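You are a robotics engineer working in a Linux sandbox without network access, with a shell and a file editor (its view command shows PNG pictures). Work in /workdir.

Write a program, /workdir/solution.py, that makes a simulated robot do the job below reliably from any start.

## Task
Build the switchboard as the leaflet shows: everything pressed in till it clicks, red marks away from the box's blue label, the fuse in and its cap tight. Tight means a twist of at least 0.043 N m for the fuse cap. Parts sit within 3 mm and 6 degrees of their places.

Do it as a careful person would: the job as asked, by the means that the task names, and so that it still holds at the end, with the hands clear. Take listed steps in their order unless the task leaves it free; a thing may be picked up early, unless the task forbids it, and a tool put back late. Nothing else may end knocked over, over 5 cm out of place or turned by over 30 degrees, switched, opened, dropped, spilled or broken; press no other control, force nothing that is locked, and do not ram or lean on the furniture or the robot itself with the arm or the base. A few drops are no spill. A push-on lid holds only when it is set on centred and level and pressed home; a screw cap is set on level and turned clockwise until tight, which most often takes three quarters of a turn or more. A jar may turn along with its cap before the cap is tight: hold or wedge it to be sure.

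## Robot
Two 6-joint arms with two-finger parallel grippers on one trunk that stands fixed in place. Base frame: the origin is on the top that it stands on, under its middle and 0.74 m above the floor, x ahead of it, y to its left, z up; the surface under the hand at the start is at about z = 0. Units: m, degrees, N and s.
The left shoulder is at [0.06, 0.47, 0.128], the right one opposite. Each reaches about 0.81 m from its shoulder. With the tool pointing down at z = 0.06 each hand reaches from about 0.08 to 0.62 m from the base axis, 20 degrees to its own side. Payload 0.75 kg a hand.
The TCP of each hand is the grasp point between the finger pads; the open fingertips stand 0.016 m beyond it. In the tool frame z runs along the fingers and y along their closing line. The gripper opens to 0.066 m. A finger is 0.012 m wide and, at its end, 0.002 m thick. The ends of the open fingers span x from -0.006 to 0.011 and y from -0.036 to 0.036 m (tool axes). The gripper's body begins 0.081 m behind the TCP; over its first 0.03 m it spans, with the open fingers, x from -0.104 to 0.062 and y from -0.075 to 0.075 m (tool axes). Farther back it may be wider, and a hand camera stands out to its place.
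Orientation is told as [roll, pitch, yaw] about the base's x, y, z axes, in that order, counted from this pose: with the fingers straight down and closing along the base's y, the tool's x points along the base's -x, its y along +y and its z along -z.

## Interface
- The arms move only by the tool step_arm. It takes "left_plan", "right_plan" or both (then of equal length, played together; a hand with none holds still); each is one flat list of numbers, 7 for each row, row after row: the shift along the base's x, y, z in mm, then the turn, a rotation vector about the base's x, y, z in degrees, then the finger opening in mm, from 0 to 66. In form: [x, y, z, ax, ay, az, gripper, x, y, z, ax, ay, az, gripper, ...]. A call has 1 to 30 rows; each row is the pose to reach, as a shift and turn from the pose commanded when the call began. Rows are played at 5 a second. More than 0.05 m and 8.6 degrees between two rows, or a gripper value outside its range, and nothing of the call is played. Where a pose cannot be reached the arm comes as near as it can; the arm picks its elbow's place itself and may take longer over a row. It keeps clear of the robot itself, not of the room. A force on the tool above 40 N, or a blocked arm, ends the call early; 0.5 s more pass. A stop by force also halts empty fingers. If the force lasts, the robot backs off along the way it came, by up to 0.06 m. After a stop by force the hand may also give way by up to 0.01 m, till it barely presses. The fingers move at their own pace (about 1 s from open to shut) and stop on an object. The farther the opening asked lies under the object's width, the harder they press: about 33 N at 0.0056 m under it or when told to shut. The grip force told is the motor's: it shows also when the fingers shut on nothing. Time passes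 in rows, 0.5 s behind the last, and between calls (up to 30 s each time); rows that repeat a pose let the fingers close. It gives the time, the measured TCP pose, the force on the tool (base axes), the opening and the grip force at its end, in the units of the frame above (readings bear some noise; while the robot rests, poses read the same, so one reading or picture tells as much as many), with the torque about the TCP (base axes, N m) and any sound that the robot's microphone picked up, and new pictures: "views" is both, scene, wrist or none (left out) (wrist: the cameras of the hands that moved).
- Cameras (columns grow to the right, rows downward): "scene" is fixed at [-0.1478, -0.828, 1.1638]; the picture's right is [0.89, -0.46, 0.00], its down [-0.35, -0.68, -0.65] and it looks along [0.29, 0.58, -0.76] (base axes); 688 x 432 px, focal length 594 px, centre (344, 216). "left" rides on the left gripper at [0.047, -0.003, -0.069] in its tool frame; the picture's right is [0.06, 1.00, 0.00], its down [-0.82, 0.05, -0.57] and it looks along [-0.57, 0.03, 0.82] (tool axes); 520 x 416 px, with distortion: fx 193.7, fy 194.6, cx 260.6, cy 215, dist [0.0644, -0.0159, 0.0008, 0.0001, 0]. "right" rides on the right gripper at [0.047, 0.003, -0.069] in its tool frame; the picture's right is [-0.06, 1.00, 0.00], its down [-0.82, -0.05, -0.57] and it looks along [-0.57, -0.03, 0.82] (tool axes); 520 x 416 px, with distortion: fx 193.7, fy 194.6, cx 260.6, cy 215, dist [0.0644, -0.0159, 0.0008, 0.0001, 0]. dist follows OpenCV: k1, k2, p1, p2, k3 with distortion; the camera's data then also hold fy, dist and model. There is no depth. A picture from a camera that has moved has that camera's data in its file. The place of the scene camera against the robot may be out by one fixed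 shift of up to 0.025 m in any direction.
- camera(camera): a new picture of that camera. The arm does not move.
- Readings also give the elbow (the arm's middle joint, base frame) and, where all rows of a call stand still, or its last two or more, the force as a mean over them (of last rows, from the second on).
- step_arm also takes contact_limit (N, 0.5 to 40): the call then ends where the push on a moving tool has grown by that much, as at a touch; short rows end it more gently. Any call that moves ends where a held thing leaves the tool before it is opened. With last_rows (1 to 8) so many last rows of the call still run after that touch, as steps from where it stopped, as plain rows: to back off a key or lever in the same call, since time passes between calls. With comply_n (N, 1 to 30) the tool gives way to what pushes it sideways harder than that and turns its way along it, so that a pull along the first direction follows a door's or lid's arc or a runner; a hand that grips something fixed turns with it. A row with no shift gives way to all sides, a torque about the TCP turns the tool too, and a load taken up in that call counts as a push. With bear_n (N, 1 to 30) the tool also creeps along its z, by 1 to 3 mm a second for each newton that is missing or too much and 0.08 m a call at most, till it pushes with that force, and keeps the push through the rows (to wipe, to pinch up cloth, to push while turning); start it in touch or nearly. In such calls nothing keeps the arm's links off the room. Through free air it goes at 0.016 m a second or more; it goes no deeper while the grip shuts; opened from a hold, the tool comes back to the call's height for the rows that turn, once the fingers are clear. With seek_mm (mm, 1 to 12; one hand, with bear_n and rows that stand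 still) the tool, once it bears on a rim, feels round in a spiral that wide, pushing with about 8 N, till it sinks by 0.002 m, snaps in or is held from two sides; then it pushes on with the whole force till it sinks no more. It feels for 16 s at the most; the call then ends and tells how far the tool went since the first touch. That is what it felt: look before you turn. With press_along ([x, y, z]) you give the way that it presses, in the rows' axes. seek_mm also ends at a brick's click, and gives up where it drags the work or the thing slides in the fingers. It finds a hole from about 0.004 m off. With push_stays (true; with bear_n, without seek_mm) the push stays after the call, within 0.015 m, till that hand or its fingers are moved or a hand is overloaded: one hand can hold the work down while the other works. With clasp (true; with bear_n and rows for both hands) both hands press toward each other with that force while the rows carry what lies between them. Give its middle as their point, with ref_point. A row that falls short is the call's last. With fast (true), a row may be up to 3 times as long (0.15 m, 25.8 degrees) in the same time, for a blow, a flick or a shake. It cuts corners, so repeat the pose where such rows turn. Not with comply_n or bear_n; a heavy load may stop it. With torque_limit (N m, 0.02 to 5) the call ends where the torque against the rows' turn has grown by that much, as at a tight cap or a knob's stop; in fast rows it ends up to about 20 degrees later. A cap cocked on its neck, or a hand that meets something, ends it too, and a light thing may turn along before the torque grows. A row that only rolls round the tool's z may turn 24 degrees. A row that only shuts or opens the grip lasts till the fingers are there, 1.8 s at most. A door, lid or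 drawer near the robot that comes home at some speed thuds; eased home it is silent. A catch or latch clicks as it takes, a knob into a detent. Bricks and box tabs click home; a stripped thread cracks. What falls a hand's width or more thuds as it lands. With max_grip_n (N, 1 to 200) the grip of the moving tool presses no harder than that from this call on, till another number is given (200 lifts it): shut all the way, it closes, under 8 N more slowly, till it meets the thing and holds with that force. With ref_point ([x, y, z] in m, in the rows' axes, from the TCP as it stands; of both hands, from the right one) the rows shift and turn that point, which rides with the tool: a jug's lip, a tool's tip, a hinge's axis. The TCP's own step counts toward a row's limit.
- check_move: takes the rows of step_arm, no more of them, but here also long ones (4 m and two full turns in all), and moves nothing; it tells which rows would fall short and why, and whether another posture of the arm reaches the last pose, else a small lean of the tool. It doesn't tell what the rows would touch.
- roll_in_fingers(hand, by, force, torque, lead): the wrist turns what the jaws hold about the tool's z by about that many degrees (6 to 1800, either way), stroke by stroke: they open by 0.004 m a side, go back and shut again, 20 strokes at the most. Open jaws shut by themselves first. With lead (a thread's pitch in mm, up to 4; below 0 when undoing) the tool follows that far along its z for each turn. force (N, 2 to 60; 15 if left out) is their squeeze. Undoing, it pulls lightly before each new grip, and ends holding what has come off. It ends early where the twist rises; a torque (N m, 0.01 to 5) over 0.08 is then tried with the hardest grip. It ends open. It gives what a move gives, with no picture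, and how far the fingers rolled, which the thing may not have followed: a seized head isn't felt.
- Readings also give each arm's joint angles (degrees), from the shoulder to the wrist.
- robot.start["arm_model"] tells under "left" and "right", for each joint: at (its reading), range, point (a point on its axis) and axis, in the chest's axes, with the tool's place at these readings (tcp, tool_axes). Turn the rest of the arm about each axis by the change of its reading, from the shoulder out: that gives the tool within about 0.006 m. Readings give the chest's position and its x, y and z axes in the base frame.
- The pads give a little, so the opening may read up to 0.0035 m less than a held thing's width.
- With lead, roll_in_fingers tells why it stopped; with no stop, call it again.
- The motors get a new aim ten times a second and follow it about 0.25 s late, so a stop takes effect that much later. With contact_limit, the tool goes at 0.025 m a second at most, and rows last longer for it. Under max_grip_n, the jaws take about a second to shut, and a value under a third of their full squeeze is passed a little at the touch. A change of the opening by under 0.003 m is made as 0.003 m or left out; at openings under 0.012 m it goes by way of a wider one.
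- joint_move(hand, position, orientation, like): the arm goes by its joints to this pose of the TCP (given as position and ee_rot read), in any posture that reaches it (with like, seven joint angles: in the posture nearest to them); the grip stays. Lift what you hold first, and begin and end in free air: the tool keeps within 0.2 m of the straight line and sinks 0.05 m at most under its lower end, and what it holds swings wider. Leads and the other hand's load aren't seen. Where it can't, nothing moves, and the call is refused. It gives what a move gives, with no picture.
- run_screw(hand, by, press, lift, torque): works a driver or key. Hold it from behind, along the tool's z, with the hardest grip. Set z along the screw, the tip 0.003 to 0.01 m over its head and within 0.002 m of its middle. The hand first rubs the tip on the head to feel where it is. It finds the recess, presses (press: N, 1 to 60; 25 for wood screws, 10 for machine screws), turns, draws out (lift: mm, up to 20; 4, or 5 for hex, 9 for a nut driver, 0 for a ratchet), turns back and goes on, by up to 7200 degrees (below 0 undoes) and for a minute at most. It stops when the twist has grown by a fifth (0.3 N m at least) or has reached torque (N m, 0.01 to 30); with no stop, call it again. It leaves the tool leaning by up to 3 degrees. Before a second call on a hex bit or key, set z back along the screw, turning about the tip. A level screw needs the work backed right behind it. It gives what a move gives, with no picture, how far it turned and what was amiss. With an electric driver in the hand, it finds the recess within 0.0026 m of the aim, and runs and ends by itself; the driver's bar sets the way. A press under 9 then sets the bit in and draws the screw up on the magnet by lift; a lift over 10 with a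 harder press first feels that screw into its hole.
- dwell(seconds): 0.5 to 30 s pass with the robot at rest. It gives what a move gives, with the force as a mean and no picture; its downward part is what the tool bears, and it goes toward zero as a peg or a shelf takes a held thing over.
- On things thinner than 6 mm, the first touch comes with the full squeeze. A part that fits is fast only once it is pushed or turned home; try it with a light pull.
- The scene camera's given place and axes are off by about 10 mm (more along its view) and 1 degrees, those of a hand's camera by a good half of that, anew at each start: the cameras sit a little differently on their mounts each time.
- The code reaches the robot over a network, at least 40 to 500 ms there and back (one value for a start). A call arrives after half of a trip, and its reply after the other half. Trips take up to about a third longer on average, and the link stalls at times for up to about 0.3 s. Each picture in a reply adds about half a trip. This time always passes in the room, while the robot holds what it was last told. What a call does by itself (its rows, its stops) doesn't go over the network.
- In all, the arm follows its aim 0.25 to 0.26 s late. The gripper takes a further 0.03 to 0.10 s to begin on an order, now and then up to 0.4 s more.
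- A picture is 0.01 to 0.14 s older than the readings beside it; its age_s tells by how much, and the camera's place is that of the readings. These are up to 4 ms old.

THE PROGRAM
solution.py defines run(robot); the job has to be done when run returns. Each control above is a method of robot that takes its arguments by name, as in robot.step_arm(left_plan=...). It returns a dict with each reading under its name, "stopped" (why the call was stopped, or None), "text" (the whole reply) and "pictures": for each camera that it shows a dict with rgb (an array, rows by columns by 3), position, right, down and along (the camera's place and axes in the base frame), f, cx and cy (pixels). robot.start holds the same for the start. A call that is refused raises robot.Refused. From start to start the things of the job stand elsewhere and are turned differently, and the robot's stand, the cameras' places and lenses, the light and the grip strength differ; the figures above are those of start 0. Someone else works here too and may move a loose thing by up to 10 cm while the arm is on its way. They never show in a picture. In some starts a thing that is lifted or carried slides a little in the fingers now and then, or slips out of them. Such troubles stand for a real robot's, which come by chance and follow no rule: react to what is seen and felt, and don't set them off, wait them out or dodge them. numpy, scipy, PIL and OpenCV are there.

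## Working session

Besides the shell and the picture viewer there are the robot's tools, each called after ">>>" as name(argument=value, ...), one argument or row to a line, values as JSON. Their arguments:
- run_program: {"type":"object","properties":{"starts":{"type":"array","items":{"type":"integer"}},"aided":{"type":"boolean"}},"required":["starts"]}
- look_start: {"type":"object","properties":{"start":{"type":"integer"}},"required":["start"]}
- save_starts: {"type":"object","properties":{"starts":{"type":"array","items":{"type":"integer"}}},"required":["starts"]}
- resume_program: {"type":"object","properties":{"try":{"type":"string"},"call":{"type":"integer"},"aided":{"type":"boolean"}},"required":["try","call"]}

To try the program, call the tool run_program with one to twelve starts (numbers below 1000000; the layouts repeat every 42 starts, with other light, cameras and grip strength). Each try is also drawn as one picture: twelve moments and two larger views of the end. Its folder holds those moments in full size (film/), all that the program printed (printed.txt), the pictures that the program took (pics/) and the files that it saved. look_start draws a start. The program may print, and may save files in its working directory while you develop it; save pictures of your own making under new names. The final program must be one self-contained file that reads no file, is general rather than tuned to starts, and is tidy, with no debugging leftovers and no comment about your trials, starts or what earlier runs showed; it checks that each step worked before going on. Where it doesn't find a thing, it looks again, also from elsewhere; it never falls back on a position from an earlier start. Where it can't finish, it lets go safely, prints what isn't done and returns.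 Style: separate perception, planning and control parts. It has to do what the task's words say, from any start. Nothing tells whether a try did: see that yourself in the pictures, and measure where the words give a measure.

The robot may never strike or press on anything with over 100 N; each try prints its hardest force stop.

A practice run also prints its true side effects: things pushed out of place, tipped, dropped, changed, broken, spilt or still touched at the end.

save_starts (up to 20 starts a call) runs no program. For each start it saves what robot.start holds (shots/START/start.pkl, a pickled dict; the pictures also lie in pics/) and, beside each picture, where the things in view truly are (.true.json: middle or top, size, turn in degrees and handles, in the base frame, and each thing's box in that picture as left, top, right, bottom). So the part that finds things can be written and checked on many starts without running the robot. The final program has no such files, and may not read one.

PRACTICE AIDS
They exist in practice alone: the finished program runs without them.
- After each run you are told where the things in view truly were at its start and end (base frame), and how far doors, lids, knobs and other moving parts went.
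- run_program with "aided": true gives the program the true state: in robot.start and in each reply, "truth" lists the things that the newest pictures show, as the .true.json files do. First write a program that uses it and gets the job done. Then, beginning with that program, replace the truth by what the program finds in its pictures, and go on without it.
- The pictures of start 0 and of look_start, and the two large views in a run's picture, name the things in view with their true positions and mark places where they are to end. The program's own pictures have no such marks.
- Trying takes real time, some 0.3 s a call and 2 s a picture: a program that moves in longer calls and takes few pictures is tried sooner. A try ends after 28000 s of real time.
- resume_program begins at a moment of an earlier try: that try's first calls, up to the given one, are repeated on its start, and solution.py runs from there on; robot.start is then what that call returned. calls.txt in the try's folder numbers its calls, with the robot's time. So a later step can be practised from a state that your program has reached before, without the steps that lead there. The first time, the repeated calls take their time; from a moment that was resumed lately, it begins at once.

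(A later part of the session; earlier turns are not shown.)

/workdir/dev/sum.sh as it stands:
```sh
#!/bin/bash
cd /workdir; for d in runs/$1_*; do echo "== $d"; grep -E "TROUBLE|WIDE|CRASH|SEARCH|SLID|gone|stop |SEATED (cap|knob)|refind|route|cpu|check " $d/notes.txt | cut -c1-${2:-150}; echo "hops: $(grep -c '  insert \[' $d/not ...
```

>>> run_program(
  starts=[361,362,363,364,365,366,367,368,369],
)

```text
start 361: the program ran to its end; ended at 2362 s after 1300 calls; force stops 0; side effects: none; picture: runs/056_start361/film.png
truly, at the start (base frame, m): switchboard box middle [0.393, 0.108, 0.02], turned -178.0 degrees; cartridge fuse middle [0.43, -0.265, 0.021], turned -54.0 degrees; switch module middle [0.567, 0.27, 0.011], turned -25.0 degrees; socket module middle [0.317, -0.425, 0.016], turned 121.0 degrees; switch module middle [0.282, 0.322, 0.011], turned -54.0 degrees; socket module middle [0.239, -0.191, 0.016], turned -98.0 degrees; fuse holder module middle [0.125, 0.27, 0.011], turned 76.0 degrees; pilot light module middle [0.155, -0.024, 0.01], turned 19.0 degrees; switch module middle [0.255, 0.419, 0.011], turned 52.0 degrees; bell push module middle [0.211, 0.13, 0.01], turned -13.0 degrees; fan regulator module middle [0.197, -0.36, 0.021], turned 46.0 degrees; regulator knob middle [0.305, -0.06, 0.008], turned -133.0 degrees; fuse cap middle [0.336, -0.13, 0.009], turned 9.0 degrees; cover frame middle [0.439, 0.311, 0.004], turned -48.0 degrees; cover frame middle [0.476, -0.102, 0.004], turned 105.0 degrees; fuse block middle [0.43, -0.265, 0.008], turned -54.0 degrees
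truly, at the end (base frame, m): switchboard box middle [0.395, 0.107, 0.02], turned -179.0 degrees; switch module middle [0.406, 0.146, 0.036], turned -179.0 degrees; socket module middle [0.351, 0.067, 0.034], turned -179.0 degrees; switch module middle [0.385, 0.067, 0.036], turned -179.0 degrees; socket module middle [0.418, 0.068, 0.034], turned -179.0 degrees; fuse holder module middle [0.451, 0.147, 0.036], turned -179.0 degrees; pilot light module middle [0.428, 0.147, 0.034], turned 1.0 degrees; switch module middle [0.452, 0.069, 0.036], turned -179.0 degrees; bell push module middle [0.383, 0.146, 0.035], turned -179.0 degrees; fan regulator module middle [0.35, 0.145, 0.039], turned -179.0 degrees; regulator knob middle [0.35, 0.145, 0.058], turned -178.0 degrees; fuse cap middle [0.451, 0.147, 0.058], turned -152.0 degrees; cover frame middle [0.396, 0.068, 0.044], turned 1.0 degrees; cover frame middle [0.395, 0.146, 0.044], turned 1.0 degrees; wide lamp collar middle [0.26, 0.52, 0.006], turned -90.0 degrees; long lamp stem middle [0.26, 0.6, 0.04], turned -90.0 degrees

start 362: the program ran to its end; ended at 2874 s after 1265 calls; force stops 0; side effects: none; picture: runs/056_start362/film.png
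truly, at the start (base frame, m): switchboard box middle [0.348, -0.002, 0.02], turned -91.0 degrees; cartridge fuse middle [0.367, -0.254, 0.021], turned -70.0 degrees; switch module middle [0.293, 0.309, 0.011], turned 29.0 degrees; socket module middle [0.317, -0.435, 0.016], turned -44.0 degrees; switch module middle [0.16, 0.017, 0.011], turned -22.0 degrees; socket module middle [0.107, -0.287, 0.016], turned 37.0 degrees; fuse holder module middle [0.36, -0.169, 0.011], turned 1.0 degrees; pilot light module middle [0.53, 0.276, 0.01], turned 129.0 degrees; switch module middle [0.428, 0.339, 0.011], turned -66.0 degrees; bell push module middle [0.162, 0.303, 0.01], turned 85.0 degrees; fan regulator module middle [0.218, -0.089, 0.021], turned -28.0 degrees; regulator knob middle [0.28, -0.261, 0.008], turned 82.0 degrees; fuse cap middle [0.234, -0.165, 0.009], turned 34.0 degrees; cover frame middle [0.505, -0.016, 0.004], turned -90.0 degrees; cover frame middle [0.484, -0.219, 0.004], turned 54.0 degrees; fuse block middle [0.367, -0.254, 0.008], turned -70.0 degrees
truly, at the end (base frame, m): switchboard box middle [0.348, -0.002, 0.02], turned -92.0 degrees; cartridge fuse middle [0.347, 0.021, 0.043], turned 158.0 degrees; switch module middle [0.309, 0.01, 0.036], turned -92.0 degrees; socket module middle [0.387, 0.019, 0.034], turned -92.0 degrees; switch module middle [0.386, -0.015, 0.035], turned -91.0 degrees; socket module middle [0.385, -0.048, 0.034], turned -91.0 degrees; fuse holder module middle [0.311, 0.055, 0.036], turned -92.0 degrees; pilot light module middle [0.309, 0.033, 0.034], turned 88.0 degrees; switch module middle [0.388, 0.053, 0.036], turned -92.0 degrees; bell push module middle [0.308, -0.012, 0.035], turned -92.0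 degrees; fan regulator module middle [0.307, -0.046, 0.039], turned -92.0 degrees; regulator knob middle [0.307, -0.046, 0.058], turned -92.0 degrees; fuse cap middle [0.234, -0.165, 0.009], turned 34.0 degrees; cover frame middle [0.309, -0.001, 0.044], turned -92.0 degrees; cover frame middle [0.387, -0.003, 0.044], turned 88.0 degrees; wide lamp collar middle [0.26, 0.52, 0.006], turned -90.0 degrees
Stopped: no way was found to move the fuse. Not done: fuse, fuse cap

start 363: the program ran to its end; ended at 2062 s after 1103 calls; force stops 0; side effects: none; picture: runs/056_start363/film.png
truly, at the start (base frame, m): switchboard box middle [0.31, -0.05, 0.02], turned -90.0 degrees; switch module middle [0.305, 0.222, 0.011], turned 129.0 degrees; socket module middle [0.16, 0.123, 0.016], turned -1.0 degrees; switch module middle [0.167, -0.014, 0.011], turned -2.0 degrees; socket module middle [0.47, -0.168, 0.016], turned 99.0 degrees; fuse holder module middle [0.196, 0.36, 0.011], turned 83.0 degrees; pilot light module middle [0.463, -0.096, 0.01], turned -138.0 degrees; switch module middle [0.208, 0.267, 0.011], turned 2.0 degrees; bell push module middle [0.364, 0.123, 0.01], turned 176.0 degrees; fan regulator module middle [0.096, -0.259, 0.021], turned 87.0 degrees; regulator knob middle [0.149, -0.088, 0.008], turned -99.0 degrees; fuse cap middle [0.205, -0.337, 0.009], turned -119.0 degrees; cover frame middle [0.449, 0.192, 0.004], turned -80.0 degrees; cover frame middle [0.382, -0.292, 0.004], turned 36.0 degrees; fuse block middle [0.231, -0.271, 0.008], turned -120.0 degrees; switchboard leaflet middle [0.619, -0.045, 0.133], turned -90.0 degrees
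truly, at the end (base frame, m): switchboard box middle [0.31, -0.047, 0.02], turned -91.0 degrees; switch module middle [0.349, -0.059, 0.036], turned -91.0 degrees; socket module middle [0.348, -0.092, 0.034], turned -91.0 degrees; switch module middle [0.271, -0.035, 0.036], turned -91.0 degrees; socket module middle [0.349, -0.025, 0.034], turned -91.0 degrees; fuse holder module middle [0.271, 0.01, 0.036], turned -91.0 degrees; pilot light module middle [0.272, -0.013, 0.035], turned 89.0 degrees; switch module middle [0.349, 0.009, 0.036], turned -91.0 degrees; bell push module middle [0.271, -0.058, 0.035], turned -91.0 degrees; fan regulator module middle [0.27, -0.091, 0.039], turned -91.0 degrees; regulator knob middle [0.27, -0.091, 0.058], turned -92.0 degrees; fuse cap middle [0.271, 0.01, 0.058], turned 27.0 degrees; cover frame middle [0.271, -0.046, 0.044], turned -91.0 degrees; cover frame middle [0.349, -0.047, 0.044], turned 89.0 degrees; long lamp stem middle [0.21, 0.55, 0.04], turned -90.0 degrees; lamp oil bowl middle [0.33, 0.465, 0.012], turned -90.0 degrees

start 364: the program ran to its end; ended at 2694 s after 1405 calls; force stops 0; side effects: none; picture: runs/056_start364/film.png
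truly, at the start (base frame, m): switchboard box middle [0.397, -0.009, 0.02], turned -91.0 degrees; cartridge fuse middle [0.262, -0.261, 0.021], turned -125.0 degrees; socket module middle [0.349, -0.173, 0.016], turned -171.0 degrees; switch module middle [0.465, 0.162, 0.011], turned -112.0 degrees; socket module middle [0.456, -0.372, 0.016], turned 174.0 degrees; fuse holder module middle [0.346, 0.177, 0.011], turned 36.0 degrees; pilot light module middle [0.269, -0.019, 0.01], turned -109.0 degrees; switch module middle [0.179, 0.038, 0.011], turned 17.0 degrees; bell push module middle [0.227, 0.149, 0.01], turned 113.0 degrees; fan regulator module middle [0.144, -0.136, 0.021], turned 78.0 degrees; regulator knob middle [0.397, -0.438, 0.008], turned 161.0 degrees; fuse cap middle [0.488, -0.171, 0.009], turned -74.0 degrees; cover frame middle [0.389, 0.33, 0.004], turned 171.0 degrees; cover frame middle [0.599, -0.253, 0.004], turned -13.0 degrees; fuse block middle [0.262, -0.261, 0.008], turned -125.0 degrees; switchboard leaflet middle [0.633, 0.037, 0.133], turned -89.0 degrees
truly, at the end (base frame, m): switchboard box middle [0.398, -0.011, 0.02], turned -92.0 degrees; switch module middle [0.359, 0.001, 0.036], turned -92.0 degrees; socket module middle [0.435, -0.058, 0.035], turned -92.0 degrees; switch module middle [0.439, 0.043, 0.035], turned -92.0 degrees; socket module middle [0.438, 0.01, 0.034], turned -92.0 degrees; fuse holder module middle [0.361, 0.046, 0.036], turned -92.0 degrees; pilot light module middle [0.36, 0.024, 0.034], turned 88.0 degrees; switch module middle [0.436, -0.024, 0.036], turned -92.0 degrees; bell push module middle [0.358, -0.021, 0.035], turned -93.0 degrees; fan regulator module middle [0.357, -0.055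, 0.039], turned -92.0 degrees; regulator knob middle [0.357, -0.055, 0.058], turned -93.0 degrees; fuse cap middle [0.361, 0.046, 0.058], turned -37.0 degrees; cover frame middle [0.359, -0.01, 0.044], turned 88.0 degrees; cover frame middle [0.437, -0.013, 0.044], turned 88.0 degrees; wide lamp collar middle [0.26, 0.52, 0.006], turned -90.0 degrees; long lamp stem middle [0.26, 0.6, 0.04], turned -90.0 degrees

start 365: the program ran to its end; ended at 5947 s after 2498 calls; force stops 1, the hardest at 40 N; side effects: none; picture: runs/056_start365/film.png
truly, at the start (base frame, m): switchboard box middle [0.337, -0.069, 0.02], turned -7.0 degrees; cartridge fuse middle [0.236, -0.275, 0.021], turned -119.0 degrees; switch module middle [0.082, 0.087, 0.011], turned 70.0 degrees; socket module middle [0.059, -0.28, 0.016], turned 34.0 degrees; switch module middle [0.317, 0.21, 0.011], turned -163.0 degrees; socket module middle [0.456, -0.409, 0.016], turned 159.0 degrees; fuse holder module middle [0.149, -0.142, 0.011], turned 174.0 degrees; pilot light module middle [0.168, 0.231, 0.01], turned -154.0 degrees; switch module middle [0.194, 0.062, 0.011], turned -78.0 degrees; bell push module middle [0.281, 0.123, 0.01], turned -91.0 degrees; fan regulator module middle [0.221, -0.378, 0.021], turned 123.0 degrees; regulator knob middle [0.205, -0.447, 0.008], turned 100.0 degrees; fuse cap middle [0.483, -0.339, 0.009], turned -25.0 degrees; cover frame middle [0.437, 0.185, 0.004], turned 81.0 degrees; cover frame middle [0.358, -0.285, 0.004], turned -39.0 degrees; lamp oil bowl middle [0.33, 0.465, 0.012], turned -90.0 degrees
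truly, at the end (base frame, m): switchboard box middle [0.212, -0.115, 0.02], turned 87.0 degrees; switch module middle [0.251, -0.128, 0.036], turned 87.0 degrees; socket module middle [0.175, -0.068, 0.034], turned 87.0 degrees; switch module middle [0.174, -0.102, 0.036], turned 87.0 degrees; socket module middle [0.172, -0.136, 0.034], turned 88.0 degrees; fuse holder module middle [0.1, 0.062, 0.018], turned -60.0 degrees; pilot light module middle [0.25, -0.151, 0.034], turned 87.0 degrees; switch module middle [0.17, -0.17, 0.036], turned 88.0 degrees; bell push module middle [0.252, -0.106, 0.035], turned 88.0 degrees; fan regulator module middle [0.253, -0.072, 0.039], turned 88.0 degrees; regulator knob middle [0.253, -0.072, 0.058], turned 89.0 degrees; fuse cap middle [0.1, 0.062, 0.042], turned -175.0 degrees; cover frame middle [0.251, -0.117, 0.044], turned 88.0 degrees; cover frame middle [0.173, -0.113, 0.044], turned -93.0 degrees; lamp oil bowl middle [0.33, 0.465, 0.012], turned -90.0 degrees; wide lamp collar middle [0.21, 0.47, 0.006], turned -90.0 degrees
Stopped: no fuse cap was found. Not done: fuse cap

start 366: the program ran to its end; ended at 1908 s after 1054 calls; force stops 0; side effects: none; picture: runs/056_start366/film.png
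truly, at the start (base frame, m): switchboard box middle [0.361, -0.008, 0.02], turned -91.0 degrees; cartridge fuse middle [0.391, -0.22, 0.021], turned -80.0 degrees; switch module middle [0.455, 0.334, 0.011], turned 5.0 degrees; socket module middle [0.497, -0.051, 0.016], turned 140.0 degrees; switch module middle [0.492, 0.027, 0.011], turned -36.0 degrees; socket module middle [0.295, -0.207, 0.016], turned -16.0 degrees; fuse holder module middle [0.266, 0.217, 0.011], turned -107.0 degrees; pilot light module middle [0.231, 0.033, 0.01], turned -5.0 degrees; switch module middle [0.557, 0.338, 0.011], turned 7.0 degrees; bell push module middle [0.31, 0.409, 0.01], turned -53.0 degrees; fan regulator module middle [0.132, -0.119, 0.021], turned 76.0 degrees; regulator knob middle [0.459, -0.206, 0.008], turned 43.0 degrees; fuse cap middle [0.199, -0.143, 0.009], turned -94.0 degrees; cover frame middle [0.383, 0.214, 0.004], turned -178.0 degrees; cover frame middle [0.491, -0.368, 0.004], turned 121.0 degrees; fuse block middle [0.391, -0.22, 0.008], turned -80.0 degrees
truly, at the end (base frame, m): switchboard box middle [0.362, -0.009, 0.02], turned -91.0 degrees; switch module middle [0.324, 0.003, 0.035], turned -91.0 degrees; socket module middle [0.401, -0.055, 0.034], turned -91.0 degrees; switch module middle [0.401, -0.021, 0.035], turned -90.0 degrees; socket module middle [0.402, 0.013, 0.034], turned -91.0 degrees; fuse holder module middle [0.324, 0.048, 0.036], turned 89.0 degrees; pilot light module middle [0.324, 0.025, 0.035], turned -91.0 degrees; switch module middle [0.402, 0.047, 0.036], turned -91.0 degrees; bell push module middle [0.323, -0.02, 0.035], turned -91.0 degrees; fan regulator module middle [0.323, -0.053, 0.039], turned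 -91.0 degrees; regulator knob middle [0.323, -0.053, 0.058], turned -92.0 degrees; fuse cap middle [0.324, 0.048, 0.058], turned 104.0 degrees; cover frame middle [0.323, -0.008, 0.044], turned 89.0 degrees; cover frame middle [0.401, -0.01, 0.044], turned 89.0 degrees; lamp oil bowl middle [0.38, 0.515, 0.012], turned -90.0 degrees; lamp finial middle [0.4, 0.625, 0.024], turned -90.0 degrees

start 367: the program ran to its end; ended at 2643 s after 1386 calls; force stops 0; side effects: none; picture: runs/056_start367/film.png
truly, at the start (base frame, m): switchboard box middle [0.258, -0.1, 0.02], turned 132.0 degrees; cartridge fuse middle [0.381, -0.414, 0.021], turned -93.0 degrees; switch module middle [0.346, 0.179, 0.011], turned -106.0 degrees; socket module middle [0.254, -0.276, 0.016], turned -27.0 degrees; switch module middle [0.483, 0.184, 0.011], turned 137.0 degrees; socket module middle [0.256, -0.46, 0.016], turned -178.0 degrees; fuse holder module middle [0.326, 0.089, 0.011], turned -109.0 degrees; pilot light module middle [0.278, 0.278, 0.01], turned -161.0 degrees; switch module middle [0.206, 0.233, 0.011], turned -87.0 degrees; bell push module middle [0.528, 0.251, 0.01], turned -8.0 degrees; fan regulator module middle [0.129, -0.325, 0.021], turned 34.0 degrees; regulator knob middle [0.472, -0.094, 0.008], turned -38.0 degrees; fuse cap middle [0.09, -0.213, 0.009], turned 25.0 degrees; cover frame middle [0.484, 0.041, 0.004], turned 103.0 degrees; cover frame middle [0.467, -0.236, 0.004], turned 129.0 degrees; fuse block middle [0.381, -0.414, 0.008], turned -93.0 degrees
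truly, at the end (base frame, m): switchboard box middle [0.261, -0.101, 0.02], turned 132.0 degrees; switch module middle [0.269, -0.169, 0.036], turned 132.0 degrees; socket module middle [0.247, -0.144, 0.034], turned 132.0 degrees; switch module middle [0.298, -0.084, 0.036], turned 132.0 degrees; socket module middle [0.202, -0.094, 0.034], turned 132.0 degrees; fuse holder module middle [0.328, -0.117, 0.036], turned 132.0 degrees; pilot light module middle [0.313, -0.101, 0.035], turned 132.0 degrees; switch module middle [0.224, -0.119, 0.035], turned 132.0 degrees; bell push module middle [0.283, -0.067, 0.035], turned 132.0 degrees; fan regulator module middle [0.26, -0.042, 0.039], turned 131.0 degrees; regulator knob middle [0.26, -0.042, 0.058], turned 131.0 degrees; fuse cap middle [0.328, -0.117, 0.058], turned 108.0 degrees; cover frame middle [0.29, -0.075, 0.044], turned 132.0 degrees; cover frame middle [0.232, -0.127, 0.044], turned -48.0 degrees; fuse block middle [0.383, -0.414, 0.008], turned -93.0 degrees

start 368: the program ran to its end; ended at 2495 s after 1165 calls; force stops 0; side effects: none; picture: runs/056_start368/film.png
truly, at the start (base frame, m): switchboard box middle [0.35, -0.238, 0.02], turned -82.0 degrees; cartridge fuse middle [0.473, -0.446, 0.021], turned -110.0 degrees; switch module middle [0.522, -0.241, 0.011], turned -157.0 degrees; socket module middle [0.164, -0.202, 0.016], turned 107.0 degrees; switch module middle [0.296, 0.064, 0.011], turned -103.0 degrees; socket module middle [0.519, -0.372, 0.016], turned -170.0 degrees; fuse holder module middle [0.518, -0.131, 0.011], turned 164.0 degrees; pilot light module middle [0.186, -0.12, 0.01], turned 169.0 degrees; switch module middle [0.196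, -0.008, 0.011], turned -59.0 degrees; bell push module middle [0.359, -0.063, 0.01], turned 144.0 degrees; fan regulator module middle [0.268, -0.454, 0.021], turned 11.0 degrees; regulator knob middle [0.157, -0.33, 0.008], turned -169.0 degrees; fuse cap middle [0.272, -0.383, 0.009], turned 148.0 degrees; cover frame middle [0.424, 0.074, 0.004], turned 28.0 degrees; cover frame middle [0.146, -0.609, 0.004], turned 39.0 degrees; lamp finial middle [0.4, 0.425, 0.024], turned -90.0 degrees
truly, at the end (base frame, m): switchboard box middle [0.35, -0.238, 0.02], turned -82.0 degrees; switch module middle [0.31, -0.232, 0.035], turned -82.0 degrees; socket module middle [0.386, -0.21, 0.034], turned -82.0 degrees; switch module middle [0.39, -0.244, 0.035], turned -82.0 degrees; socket module middle [0.395, -0.277, 0.034], turned -83.0 degrees; fuse holder module middle [0.304, -0.187, 0.036], turned 98.0 degrees; pilot light module middle [0.307, -0.209, 0.034], turned 98.0 degrees; switch module middle [0.381, -0.177, 0.036], turned -82.0 degrees; bell push module middle [0.312, -0.254, 0.035], turned -82.0 degrees; fan regulator module middle [0.317, -0.287, 0.039], turned -82.0 degrees; regulator knob middle [0.317, -0.287, 0.058], turned -84.0 degrees; fuse cap middle [0.272, -0.383, 0.009], turned 148.0 degrees; cover frame middle [0.389, -0.232, 0.044], turned 97.0 degrees; cover frame middle [0.311, -0.243, 0.044], turned 98.0 degrees; lamp finial middle [0.4, 0.425, 0.024], turned -90.0 degrees; wide lamp collar middle [0.26, 0.32, 0.006], turned -90.0 degrees
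Stopped: no way was found to move the fuse. Not done: fuse, fuse cap

start 369: the program ran to its end; ended at 2428 s after 1633 calls; force stops 0; side effects: none; picture: runs/056_start369/film.png
truly, at the start (base frame, m): switchboard box middle [0.394, -0.023, 0.02], turned -179.0 degrees; cartridge fuse middle [0.432, -0.279, 0.021], turned -96.0 degrees; switch module middle [0.266, -0.216, 0.011], turned 125.0 degrees; socket module middle [0.352, -0.231, 0.016], turned -103.0 degrees; switch module middle [0.202, 0.337, 0.011], turned -120.0 degrees; socket module middle [0.243, -0.054, 0.016], turned -165.0 degrees; fuse holder module middle [0.265, 0.057, 0.011], turned 178.0 degrees; pilot light module middle [0.31, 0.346, 0.01], turned -1.0 degrees; switch module middle [0.135, 0.052, 0.011], turned -139.0 degrees; bell push module middle [0.39, 0.267, 0.01], turned -30.0 degrees; fan regulator module middle [0.457, -0.367, 0.021], turned 20.0 degrees; regulator knob middle [0.346, -0.157, 0.008], turned 44.0 degrees; fuse cap middle [0.132, -0.238, 0.009], turned -67.0 degrees; cover frame middle [0.313, 0.137, 0.004], turned 9.0 degrees; cover frame middle [0.2, -0.502, 0.004], turned 111.0 degrees; fuse block middle [0.432, -0.279, 0.008], turned -96.0 degrees
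truly, at the end (base frame, m): switchboard box middle [0.378, 0.0, 0.02], turned 164.0 degrees; switch module middle [0.422, -0.052, 0.036], turned 164.0 degrees; socket module middle [0.389, -0.043, 0.034], turned 164.0 degrees; switch module middle [0.399, 0.035, 0.036], turned 164.0 degrees; socket module middle [0.324, -0.025, 0.034], turned 164.0 degrees; fuse holder module middle [0.443, 0.023, 0.036], turned 164.0 degrees; pilot light module middle [0.421, 0.029, 0.035], turned 165.0 degrees; switch module middle [0.357, -0.034, 0.036], turned 165.0 degrees; bell push module middle [0.378, 0.041, 0.035], turned 164.0 degrees; fan regulator module middle [0.345, 0.05, 0.039], turned 164.0 degrees; regulator knob middle [0.345, 0.05, 0.058], turned 166.0 degrees; fuse cap middle [0.443, 0.023, 0.058], turned -82.0 degrees; cover frame middle [0.367, -0.037, 0.044], turned 164.0 degrees; cover frame middle [0.388, 0.038, 0.044], turned -16.0 degrees; long lamp stem middle [0.21, 0.55, 0.04], turned -90.0 degrees; lamp oil bowl middle [0.33, 0.465, 0.012], turned -90.0 degrees
```

```bash
cd /workdir; dev/sum.sh 056 | grep "==\|TROUBLE" | cut -c1-120; grep -n "SEATED fuse\|SEATED knob" runs/056_start365/notes.txt
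```

```text
== runs/056_start361
[90 p33] TROUBLE the switch is not where or what it seemed
[933 p188] TROUBLE the fuse slipped out of the fingers
== runs/056_start362
[105 p37] TROUBLE the switch slipped out of the fingers
[890 p191] TROUBLE the fuse slipped out of the fingers
[923 p198] TROUBLE no way was found to move the fuse
[959 p205] TROUBLE no way was found to move the fuse
[992 p212] TROUBLE no way was found to move the fuse
[1025 p219] TROUBLE no way was found to move the fuse
[1059 p226] TROUBLE no way was found to move the fuse
[1086 p233] TROUBLE no way was found to move the fuse
[1117 p240] TROUBLE no way was found to move the fuse
[1151 p247] TROUBLE no way was found to move the fuse
[1190 p254] TROUBLE no way was found to move the fuse
[1224 p261] TROUBLE no way was found to move the fuse
[1262 p268] TROUBLE no way was found to move the fuse
== runs/056_start363
[796 p169] TROUBLE the fuse slipped out of the fingers
== runs/056_start364
[349 p84] TROUBLE the fuse holder is not where or what it seemed
[873 p185] TROUBLE the fuse slipped out of the fingers
[1172 p264] TROUBLE the fuse cap slipped out of the fingers
== runs/056_start365
[740 p158] TROUBLE the frame slipped out of the fingers
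[750 p160] TROUBLE the frame is not clearly seen
[835 p178] TROUBLE the fuse slipped out of the fingers
[928 p199] TROUBLE the fuse cap slipped out of the fingers
[987 p215] TROUBLE the fuse cap slipped out of the fingers
[1363 p333] TROUBLE the right hand does not get to where it should
[1384 p336] TROUBLE the fuse cap is not where or what it seemed
[1984 p524] TROUBLE no fuse cap was found
[2496 p683] TROUBLE no fuse cap was found
== runs/056_start366
[761 p170] TROUBLE the knob is not clearly seen
[774 p173] TROUBLE the knob slipped out of the fingers
[815 p183] TROUBLE the fuse slipped out of the fingers
== runs/056_start367
[864 p185] TROUBLE the fuse slipped out of the fingers
[927 p201] TROUBLE the fuse cap slipped out of the fingers
[957 p208] TROUBLE the fuse cap is not where or what it seemed
[1040 p226] TROUBLE the fuse cap did not go into its place
[1141 p245] TROUBLE the fuse cap did not go into its place
[1158 p249] TROUBLE the fuse cap is not where or what it seemed
== runs/056_start368
[826 p170] TROUBLE the hand could not get down to the frame
[896 p184] TROUBLE the frame slipped out of the fingers
[983 p200] TROUBLE the fuse slipped out of the fingers
[1000 p207] TROUBLE no way was found to move the fuse
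[1016 p214] TROUBLE no way was found to move the fuse
[1032 p221] TROUBLE no way was found to move the fuse
[1048 p228] TROUBLE no way was found to move the fuse
[1064 p235] TROUBLE no way was found to move the fuse
[1080 p242] TROUBLE no way was found to move the fuse
[1098 p249] TROUBLE no way was found to move the fuse
[1114 p256] TROUBLE no way was found to move the fuse
[1130 p263] TROUBLE no way was found to move the fuse
[1146 p270] TROUBLE no way was found to move the fuse
[1162 p277] TROUBLE no way was found to move the fuse
== runs/056_start369
[887 p183] TROUBLE the knob is not where or what it seemed
[928 p193] TROUBLE the fuse slipped out of the fingers
[1012 p211] TROUBLE the fuse cap slipped out of the fingers
383:[823 p175]   SEATED knob knob True [-0.12 -0.16 -0.66  0.12 -0.3   0.42]
415:[916 p196]   SEATED fuse
```

```bash
cd /workdir && dev/n 056_start365 916 1400 190 | grep -v "measure\|route\|check" | head -150
```

```text
[916 p196]   plugged? 3.60 78.19
[916 p196]   SEATED fuse
[916 p196] CHECKPOINT 1 call 916
[916 p196]   plan fuse cap 6.00 [('r', 0, 0, 0.0), ('r', 1, 0, 0.0)] 2 2
[918 p197]   take fuse cap 16 True [ 0.14  0.05 -0.05 -0.16  0.02  0.  ]
[920 p198]   take fuse cap 0 True [ 0.18  0.01 -0.08 -0.3  -0.02  0.01]
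[922 p198]   grip [-0.52  0.36 -0.27] opening 17.70 18.30
[924 p199]   held [-0.74 -0.07  0.17  0.   -0.25 -0.  ]
[924 p199]   plan fuse cap 0.00 [('r', 1, 0, 0.0)] 1 1
[925 p199] DROP fuse cap [ 281. -104.  100.] in box [-56. -39. 100.]
[928 p199] TROUBLE the fuse cap slipped out of the fingers
[928 p199]   SEARCH fuse cap [ 281.8  -105.29    0.  ] [[270.0, -246.0, 12.0], [346.0, -286.0, 12.0], [498.0, -104.0, 12.0], [149.0, -138.0, 16.0], [510.0, -257.0, 22.0], [235.0, -96.0, 12.0
[942 p202]   FALLEN? fuse cap 3 0.90 0.73 middle [ 283.62 -102.64   63.26] tilt 0.00
[962 p206]   FALLEN? fuse cap 7 0.91 0.99 middle [ 281.55 -104.25   61.73] tilt 0.00
[962 p206]   plan fuse cap 6.00 [('r', 0, 1, 0.0), ('r', 1, 0, 0.0)] 2 2
[965 p207]    SLID fuse cap True 0.85 0.97 [ 0.17  0.88  3.04 -4.14 -0.82  0.79]
[965 p207]   take fuse cap 16 True [ 0.16  0.8   2.82 -4.12 -0.77  0.  ]
[967 p208]   take fuse cap 0 True [ 0.18  0.29  0.89 -3.45 -0.89  0.01]
[969 p208]   grip [-0.2   1.06  0.57] opening 17.50 18.30
[970 p208]    WIDE right True 4 [ 4.04 -0.59 10.99 -0.69  1.61  0.52] [ 0.14 -1.27 -0.39  0.16 -0.1  -0.31]
[971 p209]   held [ 0.91  0.16  0.5  -0.2   0.2  -0.  ]
[971 p209]   plan fuse cap 0.00 [('r', 1, 0, 0.0)] 1 1
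[973 p210]    SLID fuse cap False 0.10 0.77 [-0.06  3.79  4.03 10.65  0.12 -0.1 ]
[973 p210]   plan fuse cap 0.68 [('r', 1, 10, 0.7)] 1 1
[975 p211]    SLID fuse cap False 0.55 0.76 [ 0.07  1.74  2.84 -0.67  0.68  0.  ]
[975 p211]   stroke right 152 [-0.1  -0.13 -0.99]
[977 p212]    SLID fuse cap False 0.67 1.00 [-0.37 -4.64 -8.96  9.53  0.19  0.28]
[981 p213]    WIDE right True 4 [-2.58  2.65  0.47  0.63 -2.1   0.97] [-0.43 -1.12  2.17  2.08 -1.32 -2.1 ]
[982 p214]    SLID fuse cap False 0.62 0.85 [-0.01  0.05 -1.09  2.34  0.28 -0.01]
[982 p214]   refind 0.10 [-98.92 100.64   0.09   0.02   0.03   1.91]
[984 p214]    WIDE right True 2 [-6.   -3.95 -0.38 -1.44 -1.16 -1.72] [-0.35 -1.68  2.01 -1.46 -1.75  2.1 ]
[985 p215]    SLID fuse cap False 0.71 1.00 [ 0.32 -5.77 -1.69 -9.74 -2.25 -0.33]
[985 p215]   refind 0.12 [116.72 -28.35  -0.07   0.03   0.02  52.31]
[987 p215] TROUBLE the fuse cap slipped out of the fingers
[987 p215]   SEARCH fuse cap [ 270.08 -169.56    0.  ] [[270.0, -246.0, 12.0], [346.0, -286.0, 12.0], [498.0, -104.0, 12.0], [235.0, -93.0, 14.0], [149.0, -138.0, 16.0], [511.0, -253.0, 22.0
[997 p218]   FALLEN? fuse cap 3 1.50 0.32 middle [ 244.35 -198.4    14.24] tilt 127.80
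[1011 p221]   FALLEN? fuse cap 6 1.36 0.36 middle [262.41 -70.9   56.84] tilt 90.00
[1029 p225]   FALLEN? fuse cap 7 1.65 0.42 middle [261.07 -70.9   53.85] tilt 94.33
[1029 p225]    SLID fuse cap True 0.13 0.81 [-11.5   -4.68   5.98   6.19  -7.37   0.1 ]
[1031 p226]   refind 0.82 [-105.99  -56.52    0.04   -0.01    0.04  -80.7 ]
[1043 p229]   FALLEN? fuse cap 7 1.69 0.45 middle [259.97 -69.58  58.71] tilt 90.00
[1060 p233]   FALLEN? fuse cap 7 1.55 0.35 middle [259.73 -69.64  58.93] tilt 0.00
[1170 p270]   FALLEN? fuse cap 7 0.31 0.29 middle [ 255.81 -169.69   62.53] tilt 0.00
[1178 p273]   FALLEN? fuse cap 7 0.32 0.25 middle [ 254.36 -169.51   61.36] tilt 169.34
[1189 p276]   FALLEN? fuse cap 7 0.00 0.01 middle [487.77  31.5   10.33] tilt 90.00
[1202 p279]   FALLEN? fuse cap 7 0.55 0.22 middle [261.74 -69.7   59.58] tilt 0.00
[1210 p282]   FALLEN? fuse cap 7 0.09 0.07 middle [ 558.35 -255.36   14.39] tilt 110.24
[1221 p285]   FALLEN? fuse cap 7 0.13 0.21 middle [ 568.06 -259.18   13.15] tilt 90.00
[1234 p288]   FALLEN? fuse cap 7 0.00 0.16 middle [638.94 176.44  12.63] tilt 121.85
[1245 p291]   FALLEN? fuse cap 7 0.00 0.21 middle [503.4  -51.99  10.66] tilt 90.00
[1306 p317]   SEARCH fuse cap [ 270.08 -169.56    0.  ] [[272.0, -246.0, 12.0], [498.0, -103.0, 12.0], [346.0, -286.0, 12.0], [538.0, -180.0, 22.0], [382.0, 471.0, 11.0], [509.0, -255.0, 22.
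[1316 p320]   FALLEN? fuse cap 3 1.64 0.97 middle [ 256.27 -170.98   59.99] tilt 0.00
[1328 p324]   FALLEN? fuse cap 7 1.51 0.96 middle [ 255.4  -170.85   62.65] tilt 0.00
[1329 p324]   plan fuse cap 6.00 [('r', 0, 0, 0.0), ('r', 1, 0, 0.0)] 2 2
[1332 p325]   take fuse cap 16 True [-0.03 -0.01 -0.18 -0.39 -0.05  0.  ]
[1334 p326]   take fuse cap 0 True [-0.03 -0.07 -0.25 -0.53 -0.06  0.  ]
[1336 p326]   grip [-0.23  0.24 -0.34] opening 17.30 18.30
[1337 p326]     heard heard: pop
[1338 p327]   held [-0.27 -0.04 -0.05 -0.06 -0.18 -0.  ]
[1339 p327]   plan fuse cap 0.00 [('r', 1, 0, 0.0)] 1 1
[1342 p328]   stroke right 344 [ 0.  0. -1.]
[1346 p329]    WIDE right False 4 [ 2.56 -1.72 -9.78  0.25  1.27  0.09] [-0.1   0.89  0.66  0.02 -0.25 -0.27]
[1347 p330]    SLID fuse cap False 0.60 1.00 [ 0.03 -1.29 -0.82 -1.76 -0.05  0.01]
[1347 p330]   align [-1.21  2.39  9.51 -1.89  0.17 -0.08] [ 0.01 -1.07 -0.51 -3.19  0.01  0.06] True
[1348 p330]    WIDE right False 4 [ 2.29 -1.52 -8.85  0.38  1.4  -0.05] [-0.05  1.08  0.21 -0.09  0.16 -0.02]
[1349 p331]   align [-1.23  2.74  9.1   1.63  0.23  0.05] [-0.08  0.06 -0.15  0.2  -0.05  0.04] True
[1351 p332]   align [-1.38  3.26  8.95  0.85  0.03  0.15] [ 0.06  0.03  0.03 -0.37 -0.02  0.04] True
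[1352 p332]    WIDE right False 4 [ 4.35 -2.08 -8.66  0.2   1.24  0.08] [-0.14  0.58  0.92  0.08 -0.24 -0.31]
[1353 p333]   align [-1.43  4.55  9.09  1.03  0.02 -0.09] [ 0.03 -0.17 -0.03 -0.23 -0.09  0.03] True
[1354 p333]    WIDE right False 4 [ 4.83 -2.07 -9.33  0.21  1.7  -0.2 ] [-0.16  0.84  0.67  0.17  0.21 -0.09]
[1355 p333]    WIDE right False 4 [ 4.26 -1.86 -9.36  0.3   1.51  0.  ] [-0.09  0.84  0.67  0.03  0.04 -0.17]
[1356 p333]    WIDE right False 4 [ 4.17 -1.81 -9.27  0.31  1.41 -0.09] [-0.07  0.79  0.73  0.   -0.07 -0.04]
[1357 p333]    WIDE right False 4 [ 4.74 -1.46 -8.36  0.3   1.4  -0.3 ] [-0.02  0.63  0.77 -0.    0.03  0.23]
[1358 p333]    WIDE right False 4 [ 4.38 -1.25 -7.94  0.28  1.3  -0.3 ] [ 0.    0.61  0.72 -0.    0.    0.25]
[1359 p333]    WIDE right False 4 [ 4.9  -1.38 -7.86  0.21  1.51 -0.09] [-0.06  0.63  0.68  0.12  0.22 -0.06]
[1360 p333]    WIDE right False 4 [ 4.46 -1.36 -7.98  0.31  1.41 -0.09] [-0.01  0.66  0.65 -0.01  0.13  0.03]
[1361 p333]    WIDE right False 4 [ 4.37 -1.24 -7.87  0.28  1.33 -0.2 ] [ 0.    0.63  0.68 -0.    0.05  0.15]
[1362 p333]    WIDE right False 4 [ 4.23 -1.12 -7.7   0.3   1.31  0.01] [ 0.02  0.63  0.64 -0.03  0.08 -0.03]
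[1363 p333]    WIDE right False 4 [ 3.6  -1.05 -7.32  0.26  1.23  0.06] [ 0.    0.66  0.52 -0.    0.07 -0.11]
[1363 p333] TROUBLE the right hand does not get to where it should
[1364 p333]   plan fuse cap 0.01 [('r', 2, 3, 0.0)] 1 1
[1368 p333]    WIDE right True 4 [-6.25 -4.28 10.78 -1.34 -2.41  0.03] [-1.03  0.19 -2.34  2.49  0.95 -1.43]
[1369 p334]    SLID fuse cap False 0.48 1.00 [-0.17 -0.06  1.87  1.25  0.52  0.13]
[1370 p334]    WIDE right False 2 [  8.16  -6.1  -21.23  -1.75   1.09  -0.35] [-1.2   2.07  0.49  1.   -0.62 -1.28]
[1371 p334] stop right stops so far: 1, the hardest at 40 N | stopped in row 10 (right hand): the force on the tool passed its limit at 40 N (the readings are from after the stop); the comma
[1372 p334]   set down [-2.78 10.28 28.56  1.8  -2.3   0.09]
[1376 p335]   plan fuse cap 6.00 [('l', 0, 0, 0.0), ('l', 1, 0, 0.0)] 2 2
[1383 p335]    WIDE left True 4 [-6.3  -1.05 -4.33  0.52 -0.25 -0.85] [ 0.77  0.6   0.1   0.35 -0.19 -0.22]
[1384 p336]   gone fuse cap [112.45  87.51   0.  ]
[1384 p336]   take fuse cap 16 False [0. 0. 0. 0. 0. 0.]
[1384 p336] TROUBLE the fuse cap is not where or what it seemed
[1385 p336]   SEARCH fuse cap [112.45  87.51   0.  ] [[272.0, -246.0, 12.0], [346.0, -286.0, 12.0], [115.0, 75.0, 18.0], [538.0, -180.0, 22.0], [382.0, 471.0, 11.0], [509.0, -255.0, 22.0], [
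[1389 p337]   adopt? fuse holder True [112.  70.  18.] score 0.82 in 0.80 around 0.99 shown 1.00 0
[1398 p339]   FALLEN? fuse cap 3 1.46 0.53 middle [ 29.44 -26.82  54.56] tilt 90.00
```

View /workdir/runs/056_start365/film.png

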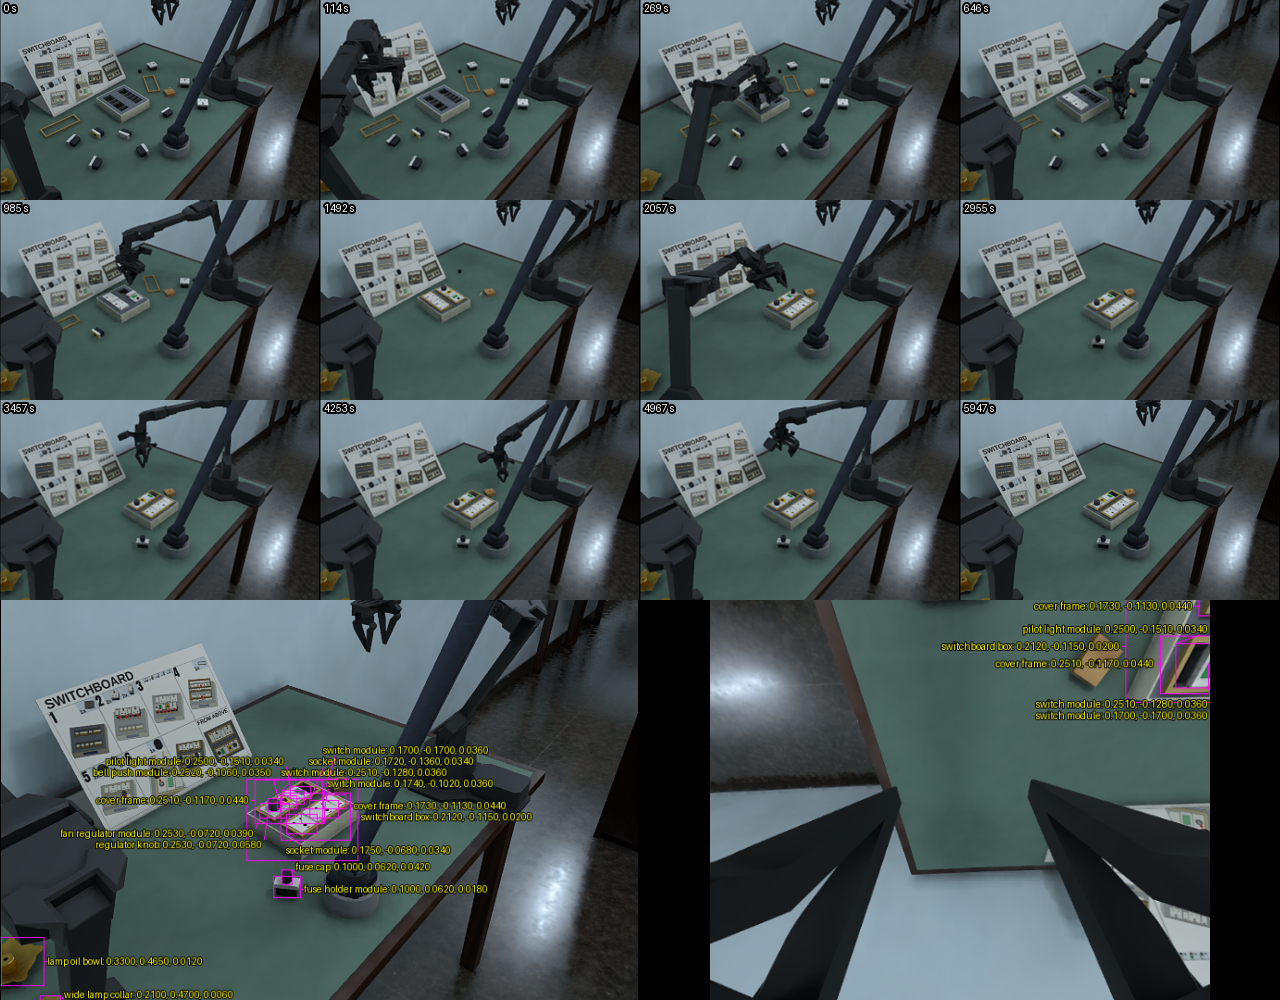

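```bash
cd /workdir && dev/n 056_start362 885 930 150 | grep -v "measure\|route"; dev/n 056_start368 975 1020 150 | grep -v "measure\|route"; dev/n 056_start367 925 1240 150 | grep -v "measure\|route\|check\|bear\|twist" | head -90
```

```text
[886 p191]   held [-0.82  0.    0.25  0.    0.    0.  ]
[886 p191]   plan fuse 0.46 [('r', 1, 7, 0.5)] 1 1
[887 p191] DROP fuse [360. -45. 136.] in box [ 39.  10. 136.]
[890 p191] TROUBLE the fuse slipped out of the fingers
[890 p191]   SEARCH fuse [351.13 -21.67   0.  ] [[239.0, -67.0, 12.0], [567.0, -61.0, 21.0], [478.0, -210.0, 11.0], [567.0, 27.0, 22.0], [319.0, -435.
[903 p194]   FALLEN? fuse 3 1.61 0.93 middle [351.6   17.41  42.72] tilt 87.94
[923 p198]   FALLEN? fuse 7 1.55 0.84 middle [351.12  17.04  43.06] tilt 89.31
[923 p198] TROUBLE no way was found to move the fuse
[923 p198]   SEARCH fuse [345.33   2.21   0.  ] [[239.0, -67.0, 12.0], [567.0, -61.0, 21.0], [478.0, -210.0, 11.0], [567.0, 27.0, 22.0], [319.0, -435.
[975 p199]   take fuse 0 True [ 0.11  0.24  0.15  0.05  0.29 -0.08]
[977 p199]   grip [-0.2  -0.36  0.52] opening 4.70 6
[979 p200]   held [-0.2   0.    0.52  0.    0.    0.  ]
[979 p200]   plan fuse 0.00 [('r', 1, 0, 0.0)] 1 1
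[980 p200] DROP fuse [ 432. -321.  127.] in box [ 99.  68. 127.]
[981 p200]     heard heard: thud
[983 p200] TROUBLE the fuse slipped out of the fingers
[983 p200]   SEARCH fuse [ 413.45 -281.87    0.  ] [[274.0, -447.0, 21.0], [565.0, -217.0, 21.0], [265.0, 334.0, 10.0], [133.0, -63.0, 12.0], [299.0, 
[990 p203]   FALLEN? fuse 3 1.52 0.87 middle [ 411.29 -323.52    3.42] tilt 92.62
[1000 p207]   FALLEN? fuse 7 1.54 0.74 middle [ 410.1  -323.81    3.55] tilt 85.79
[1000 p207] TROUBLE no way was found to move the fuse
[1001 p207]   SEARCH fuse [ 425.9  -320.77    0.  ] [[567.0, -216.0, 19.0], [274.0, -447.0, 21.0], [265.0, 334.0, 10.0], [133.0, -63.0, 12.0], [567.0,
[1007 p210]   FALLEN? fuse 3 2.63 0.82 middle [ 408.12 -324.46    3.38] tilt 86.08
[1016 p214]   FALLEN? fuse 7 2.36 0.85 middle [ 410.53 -323.97    2.75] tilt 88.91
[1016 p214] TROUBLE no way was found to move the fuse
[1017 p214]   SEARCH fuse [ 425.84 -320.84    0.  ] [[411.0, -330.0, 19.0], [567.0, -216.0, 18.0], [274.0, -447.0, 21.0], [567.0, -302.0, 22.0], [562.
[927 p201] TROUBLE the fuse cap slipped out of the fingers
[927 p201]   SEARCH fuse cap [ 305.28 -115.51    0.  ] [[603.0, 184.0, 15.0], [101.0, 74.0, 12.0], [567.0, -86.0, 17.0], [571.0, 104.0, 16.0], [144.0,
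[932 p202]   adopt? fuse cap True [ 382. -199.    9.] score 0.94 in 0.85 around 0.89 shown 1.00 0
[938 p203]   inspect fuse cap inf 78.69
[938 p203]   plan fuse cap 21.30 [('r', 0, 44, 3.4), ('r', 1, 44, 11.9)] 34 2
[941 p204]    SLID fuse cap True 0.82 0.97 [ 0.58 -0.2  -0.96 -0.02 -2.26 -1.58]
[941 p204]   take fuse cap 16 True [ 0.5  -0.19 -0.71  0.14 -2.68 -0.  ]
[943 p205]   take fuse cap 0 True [ 0.29 -0.33 -0.05  0.12 -4.58 -0.  ]
[947 p205]   grip [ 0.49 -1.22  0.26] opening 17.50 18.30
[949 p206]   held [ 0.53 -0.05 -0.38  0.14 -0.53  0.14]
[949 p206]   plan fuse cap 11.89 [('r', 44, 45, 5.9), ('r', 44, 0, 0.0), ('r', 1, 0, 0.0)] 18 3
[955 p207]   set down [ 0.12 -0.32  8.15 -0.22  0.12 -0.03]
[957 p208]   gone fuse cap [ 380.05 -259.66    0.  ]
[957 p208] TROUBLE the fuse cap is not where or what it seemed
[958 p208]   SEARCH fuse cap [ 380.05 -259.66    0.  ] [[603.0, 184.0, 15.0], [101.0, 74.0, 12.0], [567.0, -86.0, 17.0], [358.0, -153.0, 7.0], [571.0,
[960 p209]   adopt? fuse cap True [ 399. -262.    9.] score 0.57 in 0.92 around 0.98 shown 1.00 0
[960 p209]   plan fuse cap 6.00 [('r', 0, 0, 0.0), ('r', 1, 0, 0.0)] 2 2
[962 p210]   take fuse cap 16 True [-0.32  3.86 -0.08  0.08  0.03 -0.01]
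[964 p211]   take fuse cap 0 True [-0.36  3.85 -0.15  0.1  -0.1  -0.02]
[966 p211]   grip [-0.45  0.2   1.14] opening 16.50 18.30
[968 p212]   held [-0.45  0.    1.14  0.    0.    0.  ]
[968 p212]   plan fuse cap 0.00 [('r', 1, 0, 0.0)] 1 1
[970 p213]   stroke right 336 [ 0.  0. -1.]
[975 p215]   align [-0.68  0.27 -1.6  -0.42 -0.07  0.04] [-0.37 -0.51 -0.03 -0.24 -0.06  0.  ] True
[981 p215]    borne 9.06 [1.  2.  9.6]
[982 p215]   insert [0. 0. 0.] [ 0.19 -0.71  8.91 -0.22 -0.07  0.11]
[983 p216]   inserted [ 0.06 -0.85  8.95 -0.23 -0.07  0.08]
[986 p217]   align [-0.61  1.11  0.84  0.07 -0.05  0.12] [ 0.02 -0.1   0.04 -0.1  -0.01  0.02] False
[992 p217]    borne 9.02 [-0.7 -1.7  7.7]
[993 p217]   insert [0.   2.16 0.  ] [ 0.28  1.32  9.   -0.13 -0.17 -0.1 ]
[994 p218]   inserted [ 0.14  1.21  9.   -0.13 -0.16 -0.03]
[997 p219]   align [ 0.5   1.23  0.19  0.07 -0.15 -0.34] [ 0.12  0.1  -0.03  0.01 -0.   -0.04] False
[1003 p219]    borne 8.19 [ 0.5 -0.3  7.2]
[1004 p219]   insert [-0.   -2.16 -0.  ] [ 0.82 -2.39  8.18  0.07 -0.06 -0.08]
[1005 p220]   inserted [ 1.03 -2.54  8.16  0.06 -0.06 -0.08]
[1008 p221]   align [ 0.83 -1.37  0.09 -0.14 -0.14 -0.06] [-0.05  0.05  0.05 -0.    0.01 -0.01] False
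[1013 p221]    borne 8.50 [0.  1.  9.7]
[1014 p221]   insert [2.88 0.   0.  ] [ 3.14  0.11  8.39 -0.12 -0.06  0.11]
[1015 p222]   inserted [ 2.86  0.15  8.39 -0.13 -0.06  0.06]
[1018 p223]   align [ 0.59 -0.07 -0.95 -0.04 -0.04  0.1 ] [ 0.11 -0.01  0.15 -0.01  0.    0.01] False
[1024 p223]    borne 7.76 [ 0.3 -1.4 13.9]
[1025 p223]   insert [-2.88 -0.   -0.  ] [-2.68 -0.27  7.76  0.05 -0.04  0.07]
[1026 p224]   inserted [-2.59 -0.56  7.87  0.05 -0.03  0.09]
[1029 p225]   align [-0.52  1.74  1.08  0.27 -0.01  0.19] [ 0.06  0.06 -0.12  0.01  0.   -0.03] False
[1037 p225]    borne 8.04 [-2.3 -1.7 10.8]
[1038 p225]   insert [0. 0. 0.] [ 0.12 -0.14  8.04 -0.03  0.07 -0.04]
[1039 p226]   inserted [-0.01 -0.34  8.1  -0.04  0.08 -0.1 ]
[1040 p226] TROUBLE the fuse cap did not go into its place
[1041 p226]   plan fuse cap 0.00 [('r', 2, 0, 0.0)] 1 1
[1048 p227]   set down [ 0.62  1.31  0.09  0.14 -0.11  0.12]
[1051 p228]   plan fuse cap 6.00 [('r', 0, 0, 0.0), ('r', 1, 0, 0.0)] 2 2
[1054 p229]   take fuse cap 16 True [ 0.14 -0.    0.01 -0.    0.    0.  ]
[1056 p230]   take fuse cap 0 True [-0.02  1.73  0.08  0.03  0.14  0.  ]
[1058 p230]   grip [ 0.38 -0.42 -0.26] opening 16.50 18.30
[1060 p231]   held [ 0.38  0.   -0.26  0.    0.    0.  ]
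[1060 p231]   plan fuse cap 0.00 [('r', 1, 0, 0.0)] 1 1
[1063 p232]   stroke right 336 [ 0.  0. -1.]
[1068 p234]   align [ 0.47  0.05 -0.58 -0.25  0.03  0.12] [ 0.05 -0.95 -0.28 -0.34  0.04  0.01] True
[1073 p234]    borne 8.36 [0.3 0.6 8.1]
[1074 p234]   insert [0. 0. 0.] [ 0.47 -0.03  8.35  0.14  0.04 -0.02]
[1075 p235]   inserted [0.42 0.05 8.47 0.14 0.05 0.04]
[1078 p236]   align [ 0.23 -0.87  0.91  0.32  0.06  0.06] [ 0.05  0.23  0.13  0.09  0.   -0.  ] False
[1084 p236]    borne 8.87 [0.2 0.4 6.4]
[1085 p236]   insert [0.   2.16 0.  ] [-0.74  3.12  8.67  0.04 -0.15  0.15]
[1086 p237]   inserted [-0.84  3.16  8.71  0.04 -0.14  0.11]
[1089 p238]   align [ 0.33  1.1  -0.07  0.04 -0.13  0.12] [-0.1  -0.    0.12  0.    0.1  -0.01] False
[1097 p238]    borne 8.32 [-1.3 -0.7 11.4]
[1098 p238]   insert [-0.   -2.16 -0.  ] [-0.79 -1.04  8.33  0.13 -0.03 -0.21]
[1099 p239]   inserted [-0.74 -1.14  8.24  0.11 -0.02 -0.16]
[1102 p240]   align [ 0.13  0.38  1.1   0.3  -0.01 -0.12] [ 0.09 -0.1   0.02 -0.01  0.    0.01] False
[1110 p240]    borne 8.15 [-0.2 -0.5  9.8]
[1111 p240]   insert [2.88 0.   0.  ] [ 2.37  0.79  8.14 -0.09 -0.04 -0.05]
[1112 p241]   inserted [ 2.57  0.61  8.15 -0.09 -0.03 -0.05]
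[1115 p242]   align [-0.58  0.76  0.2   0.11 -0.    0.05] [-0.13 -0.    0.01  0.01  0.01 -0.03] False
[1120 p242]    HOVER 2
[1124 p242]    borne 8.77 [-1.3 -0.8  6.8]
[1125 p242]   insert [-2.88 -0.   -0.  ] [-2.79  0.37  8.67 -0.09 -0.11 -0.07]
[1126 p243]   inserted [-2.87  0.27  8.71  0.01 -0.1  -0.06]
[1129 p244]   align [-0.56 -0.36  1.02  0.21 -0.08 -0.16] [ 0.02 -0.01 -0.01 -0.    0.01 -0.02] False
[1133 p244]    HOVER 1.70
[1138 p244]    borne 8.39 [0.9 1.1 9.7]
[1139 p244]   insert [0. 0. 0.] [-0.34  0.62  8.3   0.02  0.    0.12]
[1140 p245]   inserted [-0.36  0.54  8.28  0.02  0.    0.1 ]
[1141 p245] TROUBLE the fuse cap did not go into its place
[1142 p245]   plan fuse cap 0.00 [('r', 2, 0, 0.0)] 1 1
[1149 p246]   set down [-0.43 -0.69 -0.3  -0.17  0.1  -0.06]
[1152 p247]   plan fuse cap 6.00 [('r', 0, 0, 0.0), ('r', 1, 0, 0.0)] 2 2
[1155 p248]   take fuse cap 16 True [ 0.02 -0.03  0.01  0.03  0.09  0.  ]
[1157 p249]   adopt? fuse cap True [122.  76.   9.] score 0.73 in 0.96 around 0.68 shown 1.00 1
[1157 p249]   take fuse cap 0 False [0.07 0.03 0.02 0.03 0.09 0.  ]
```

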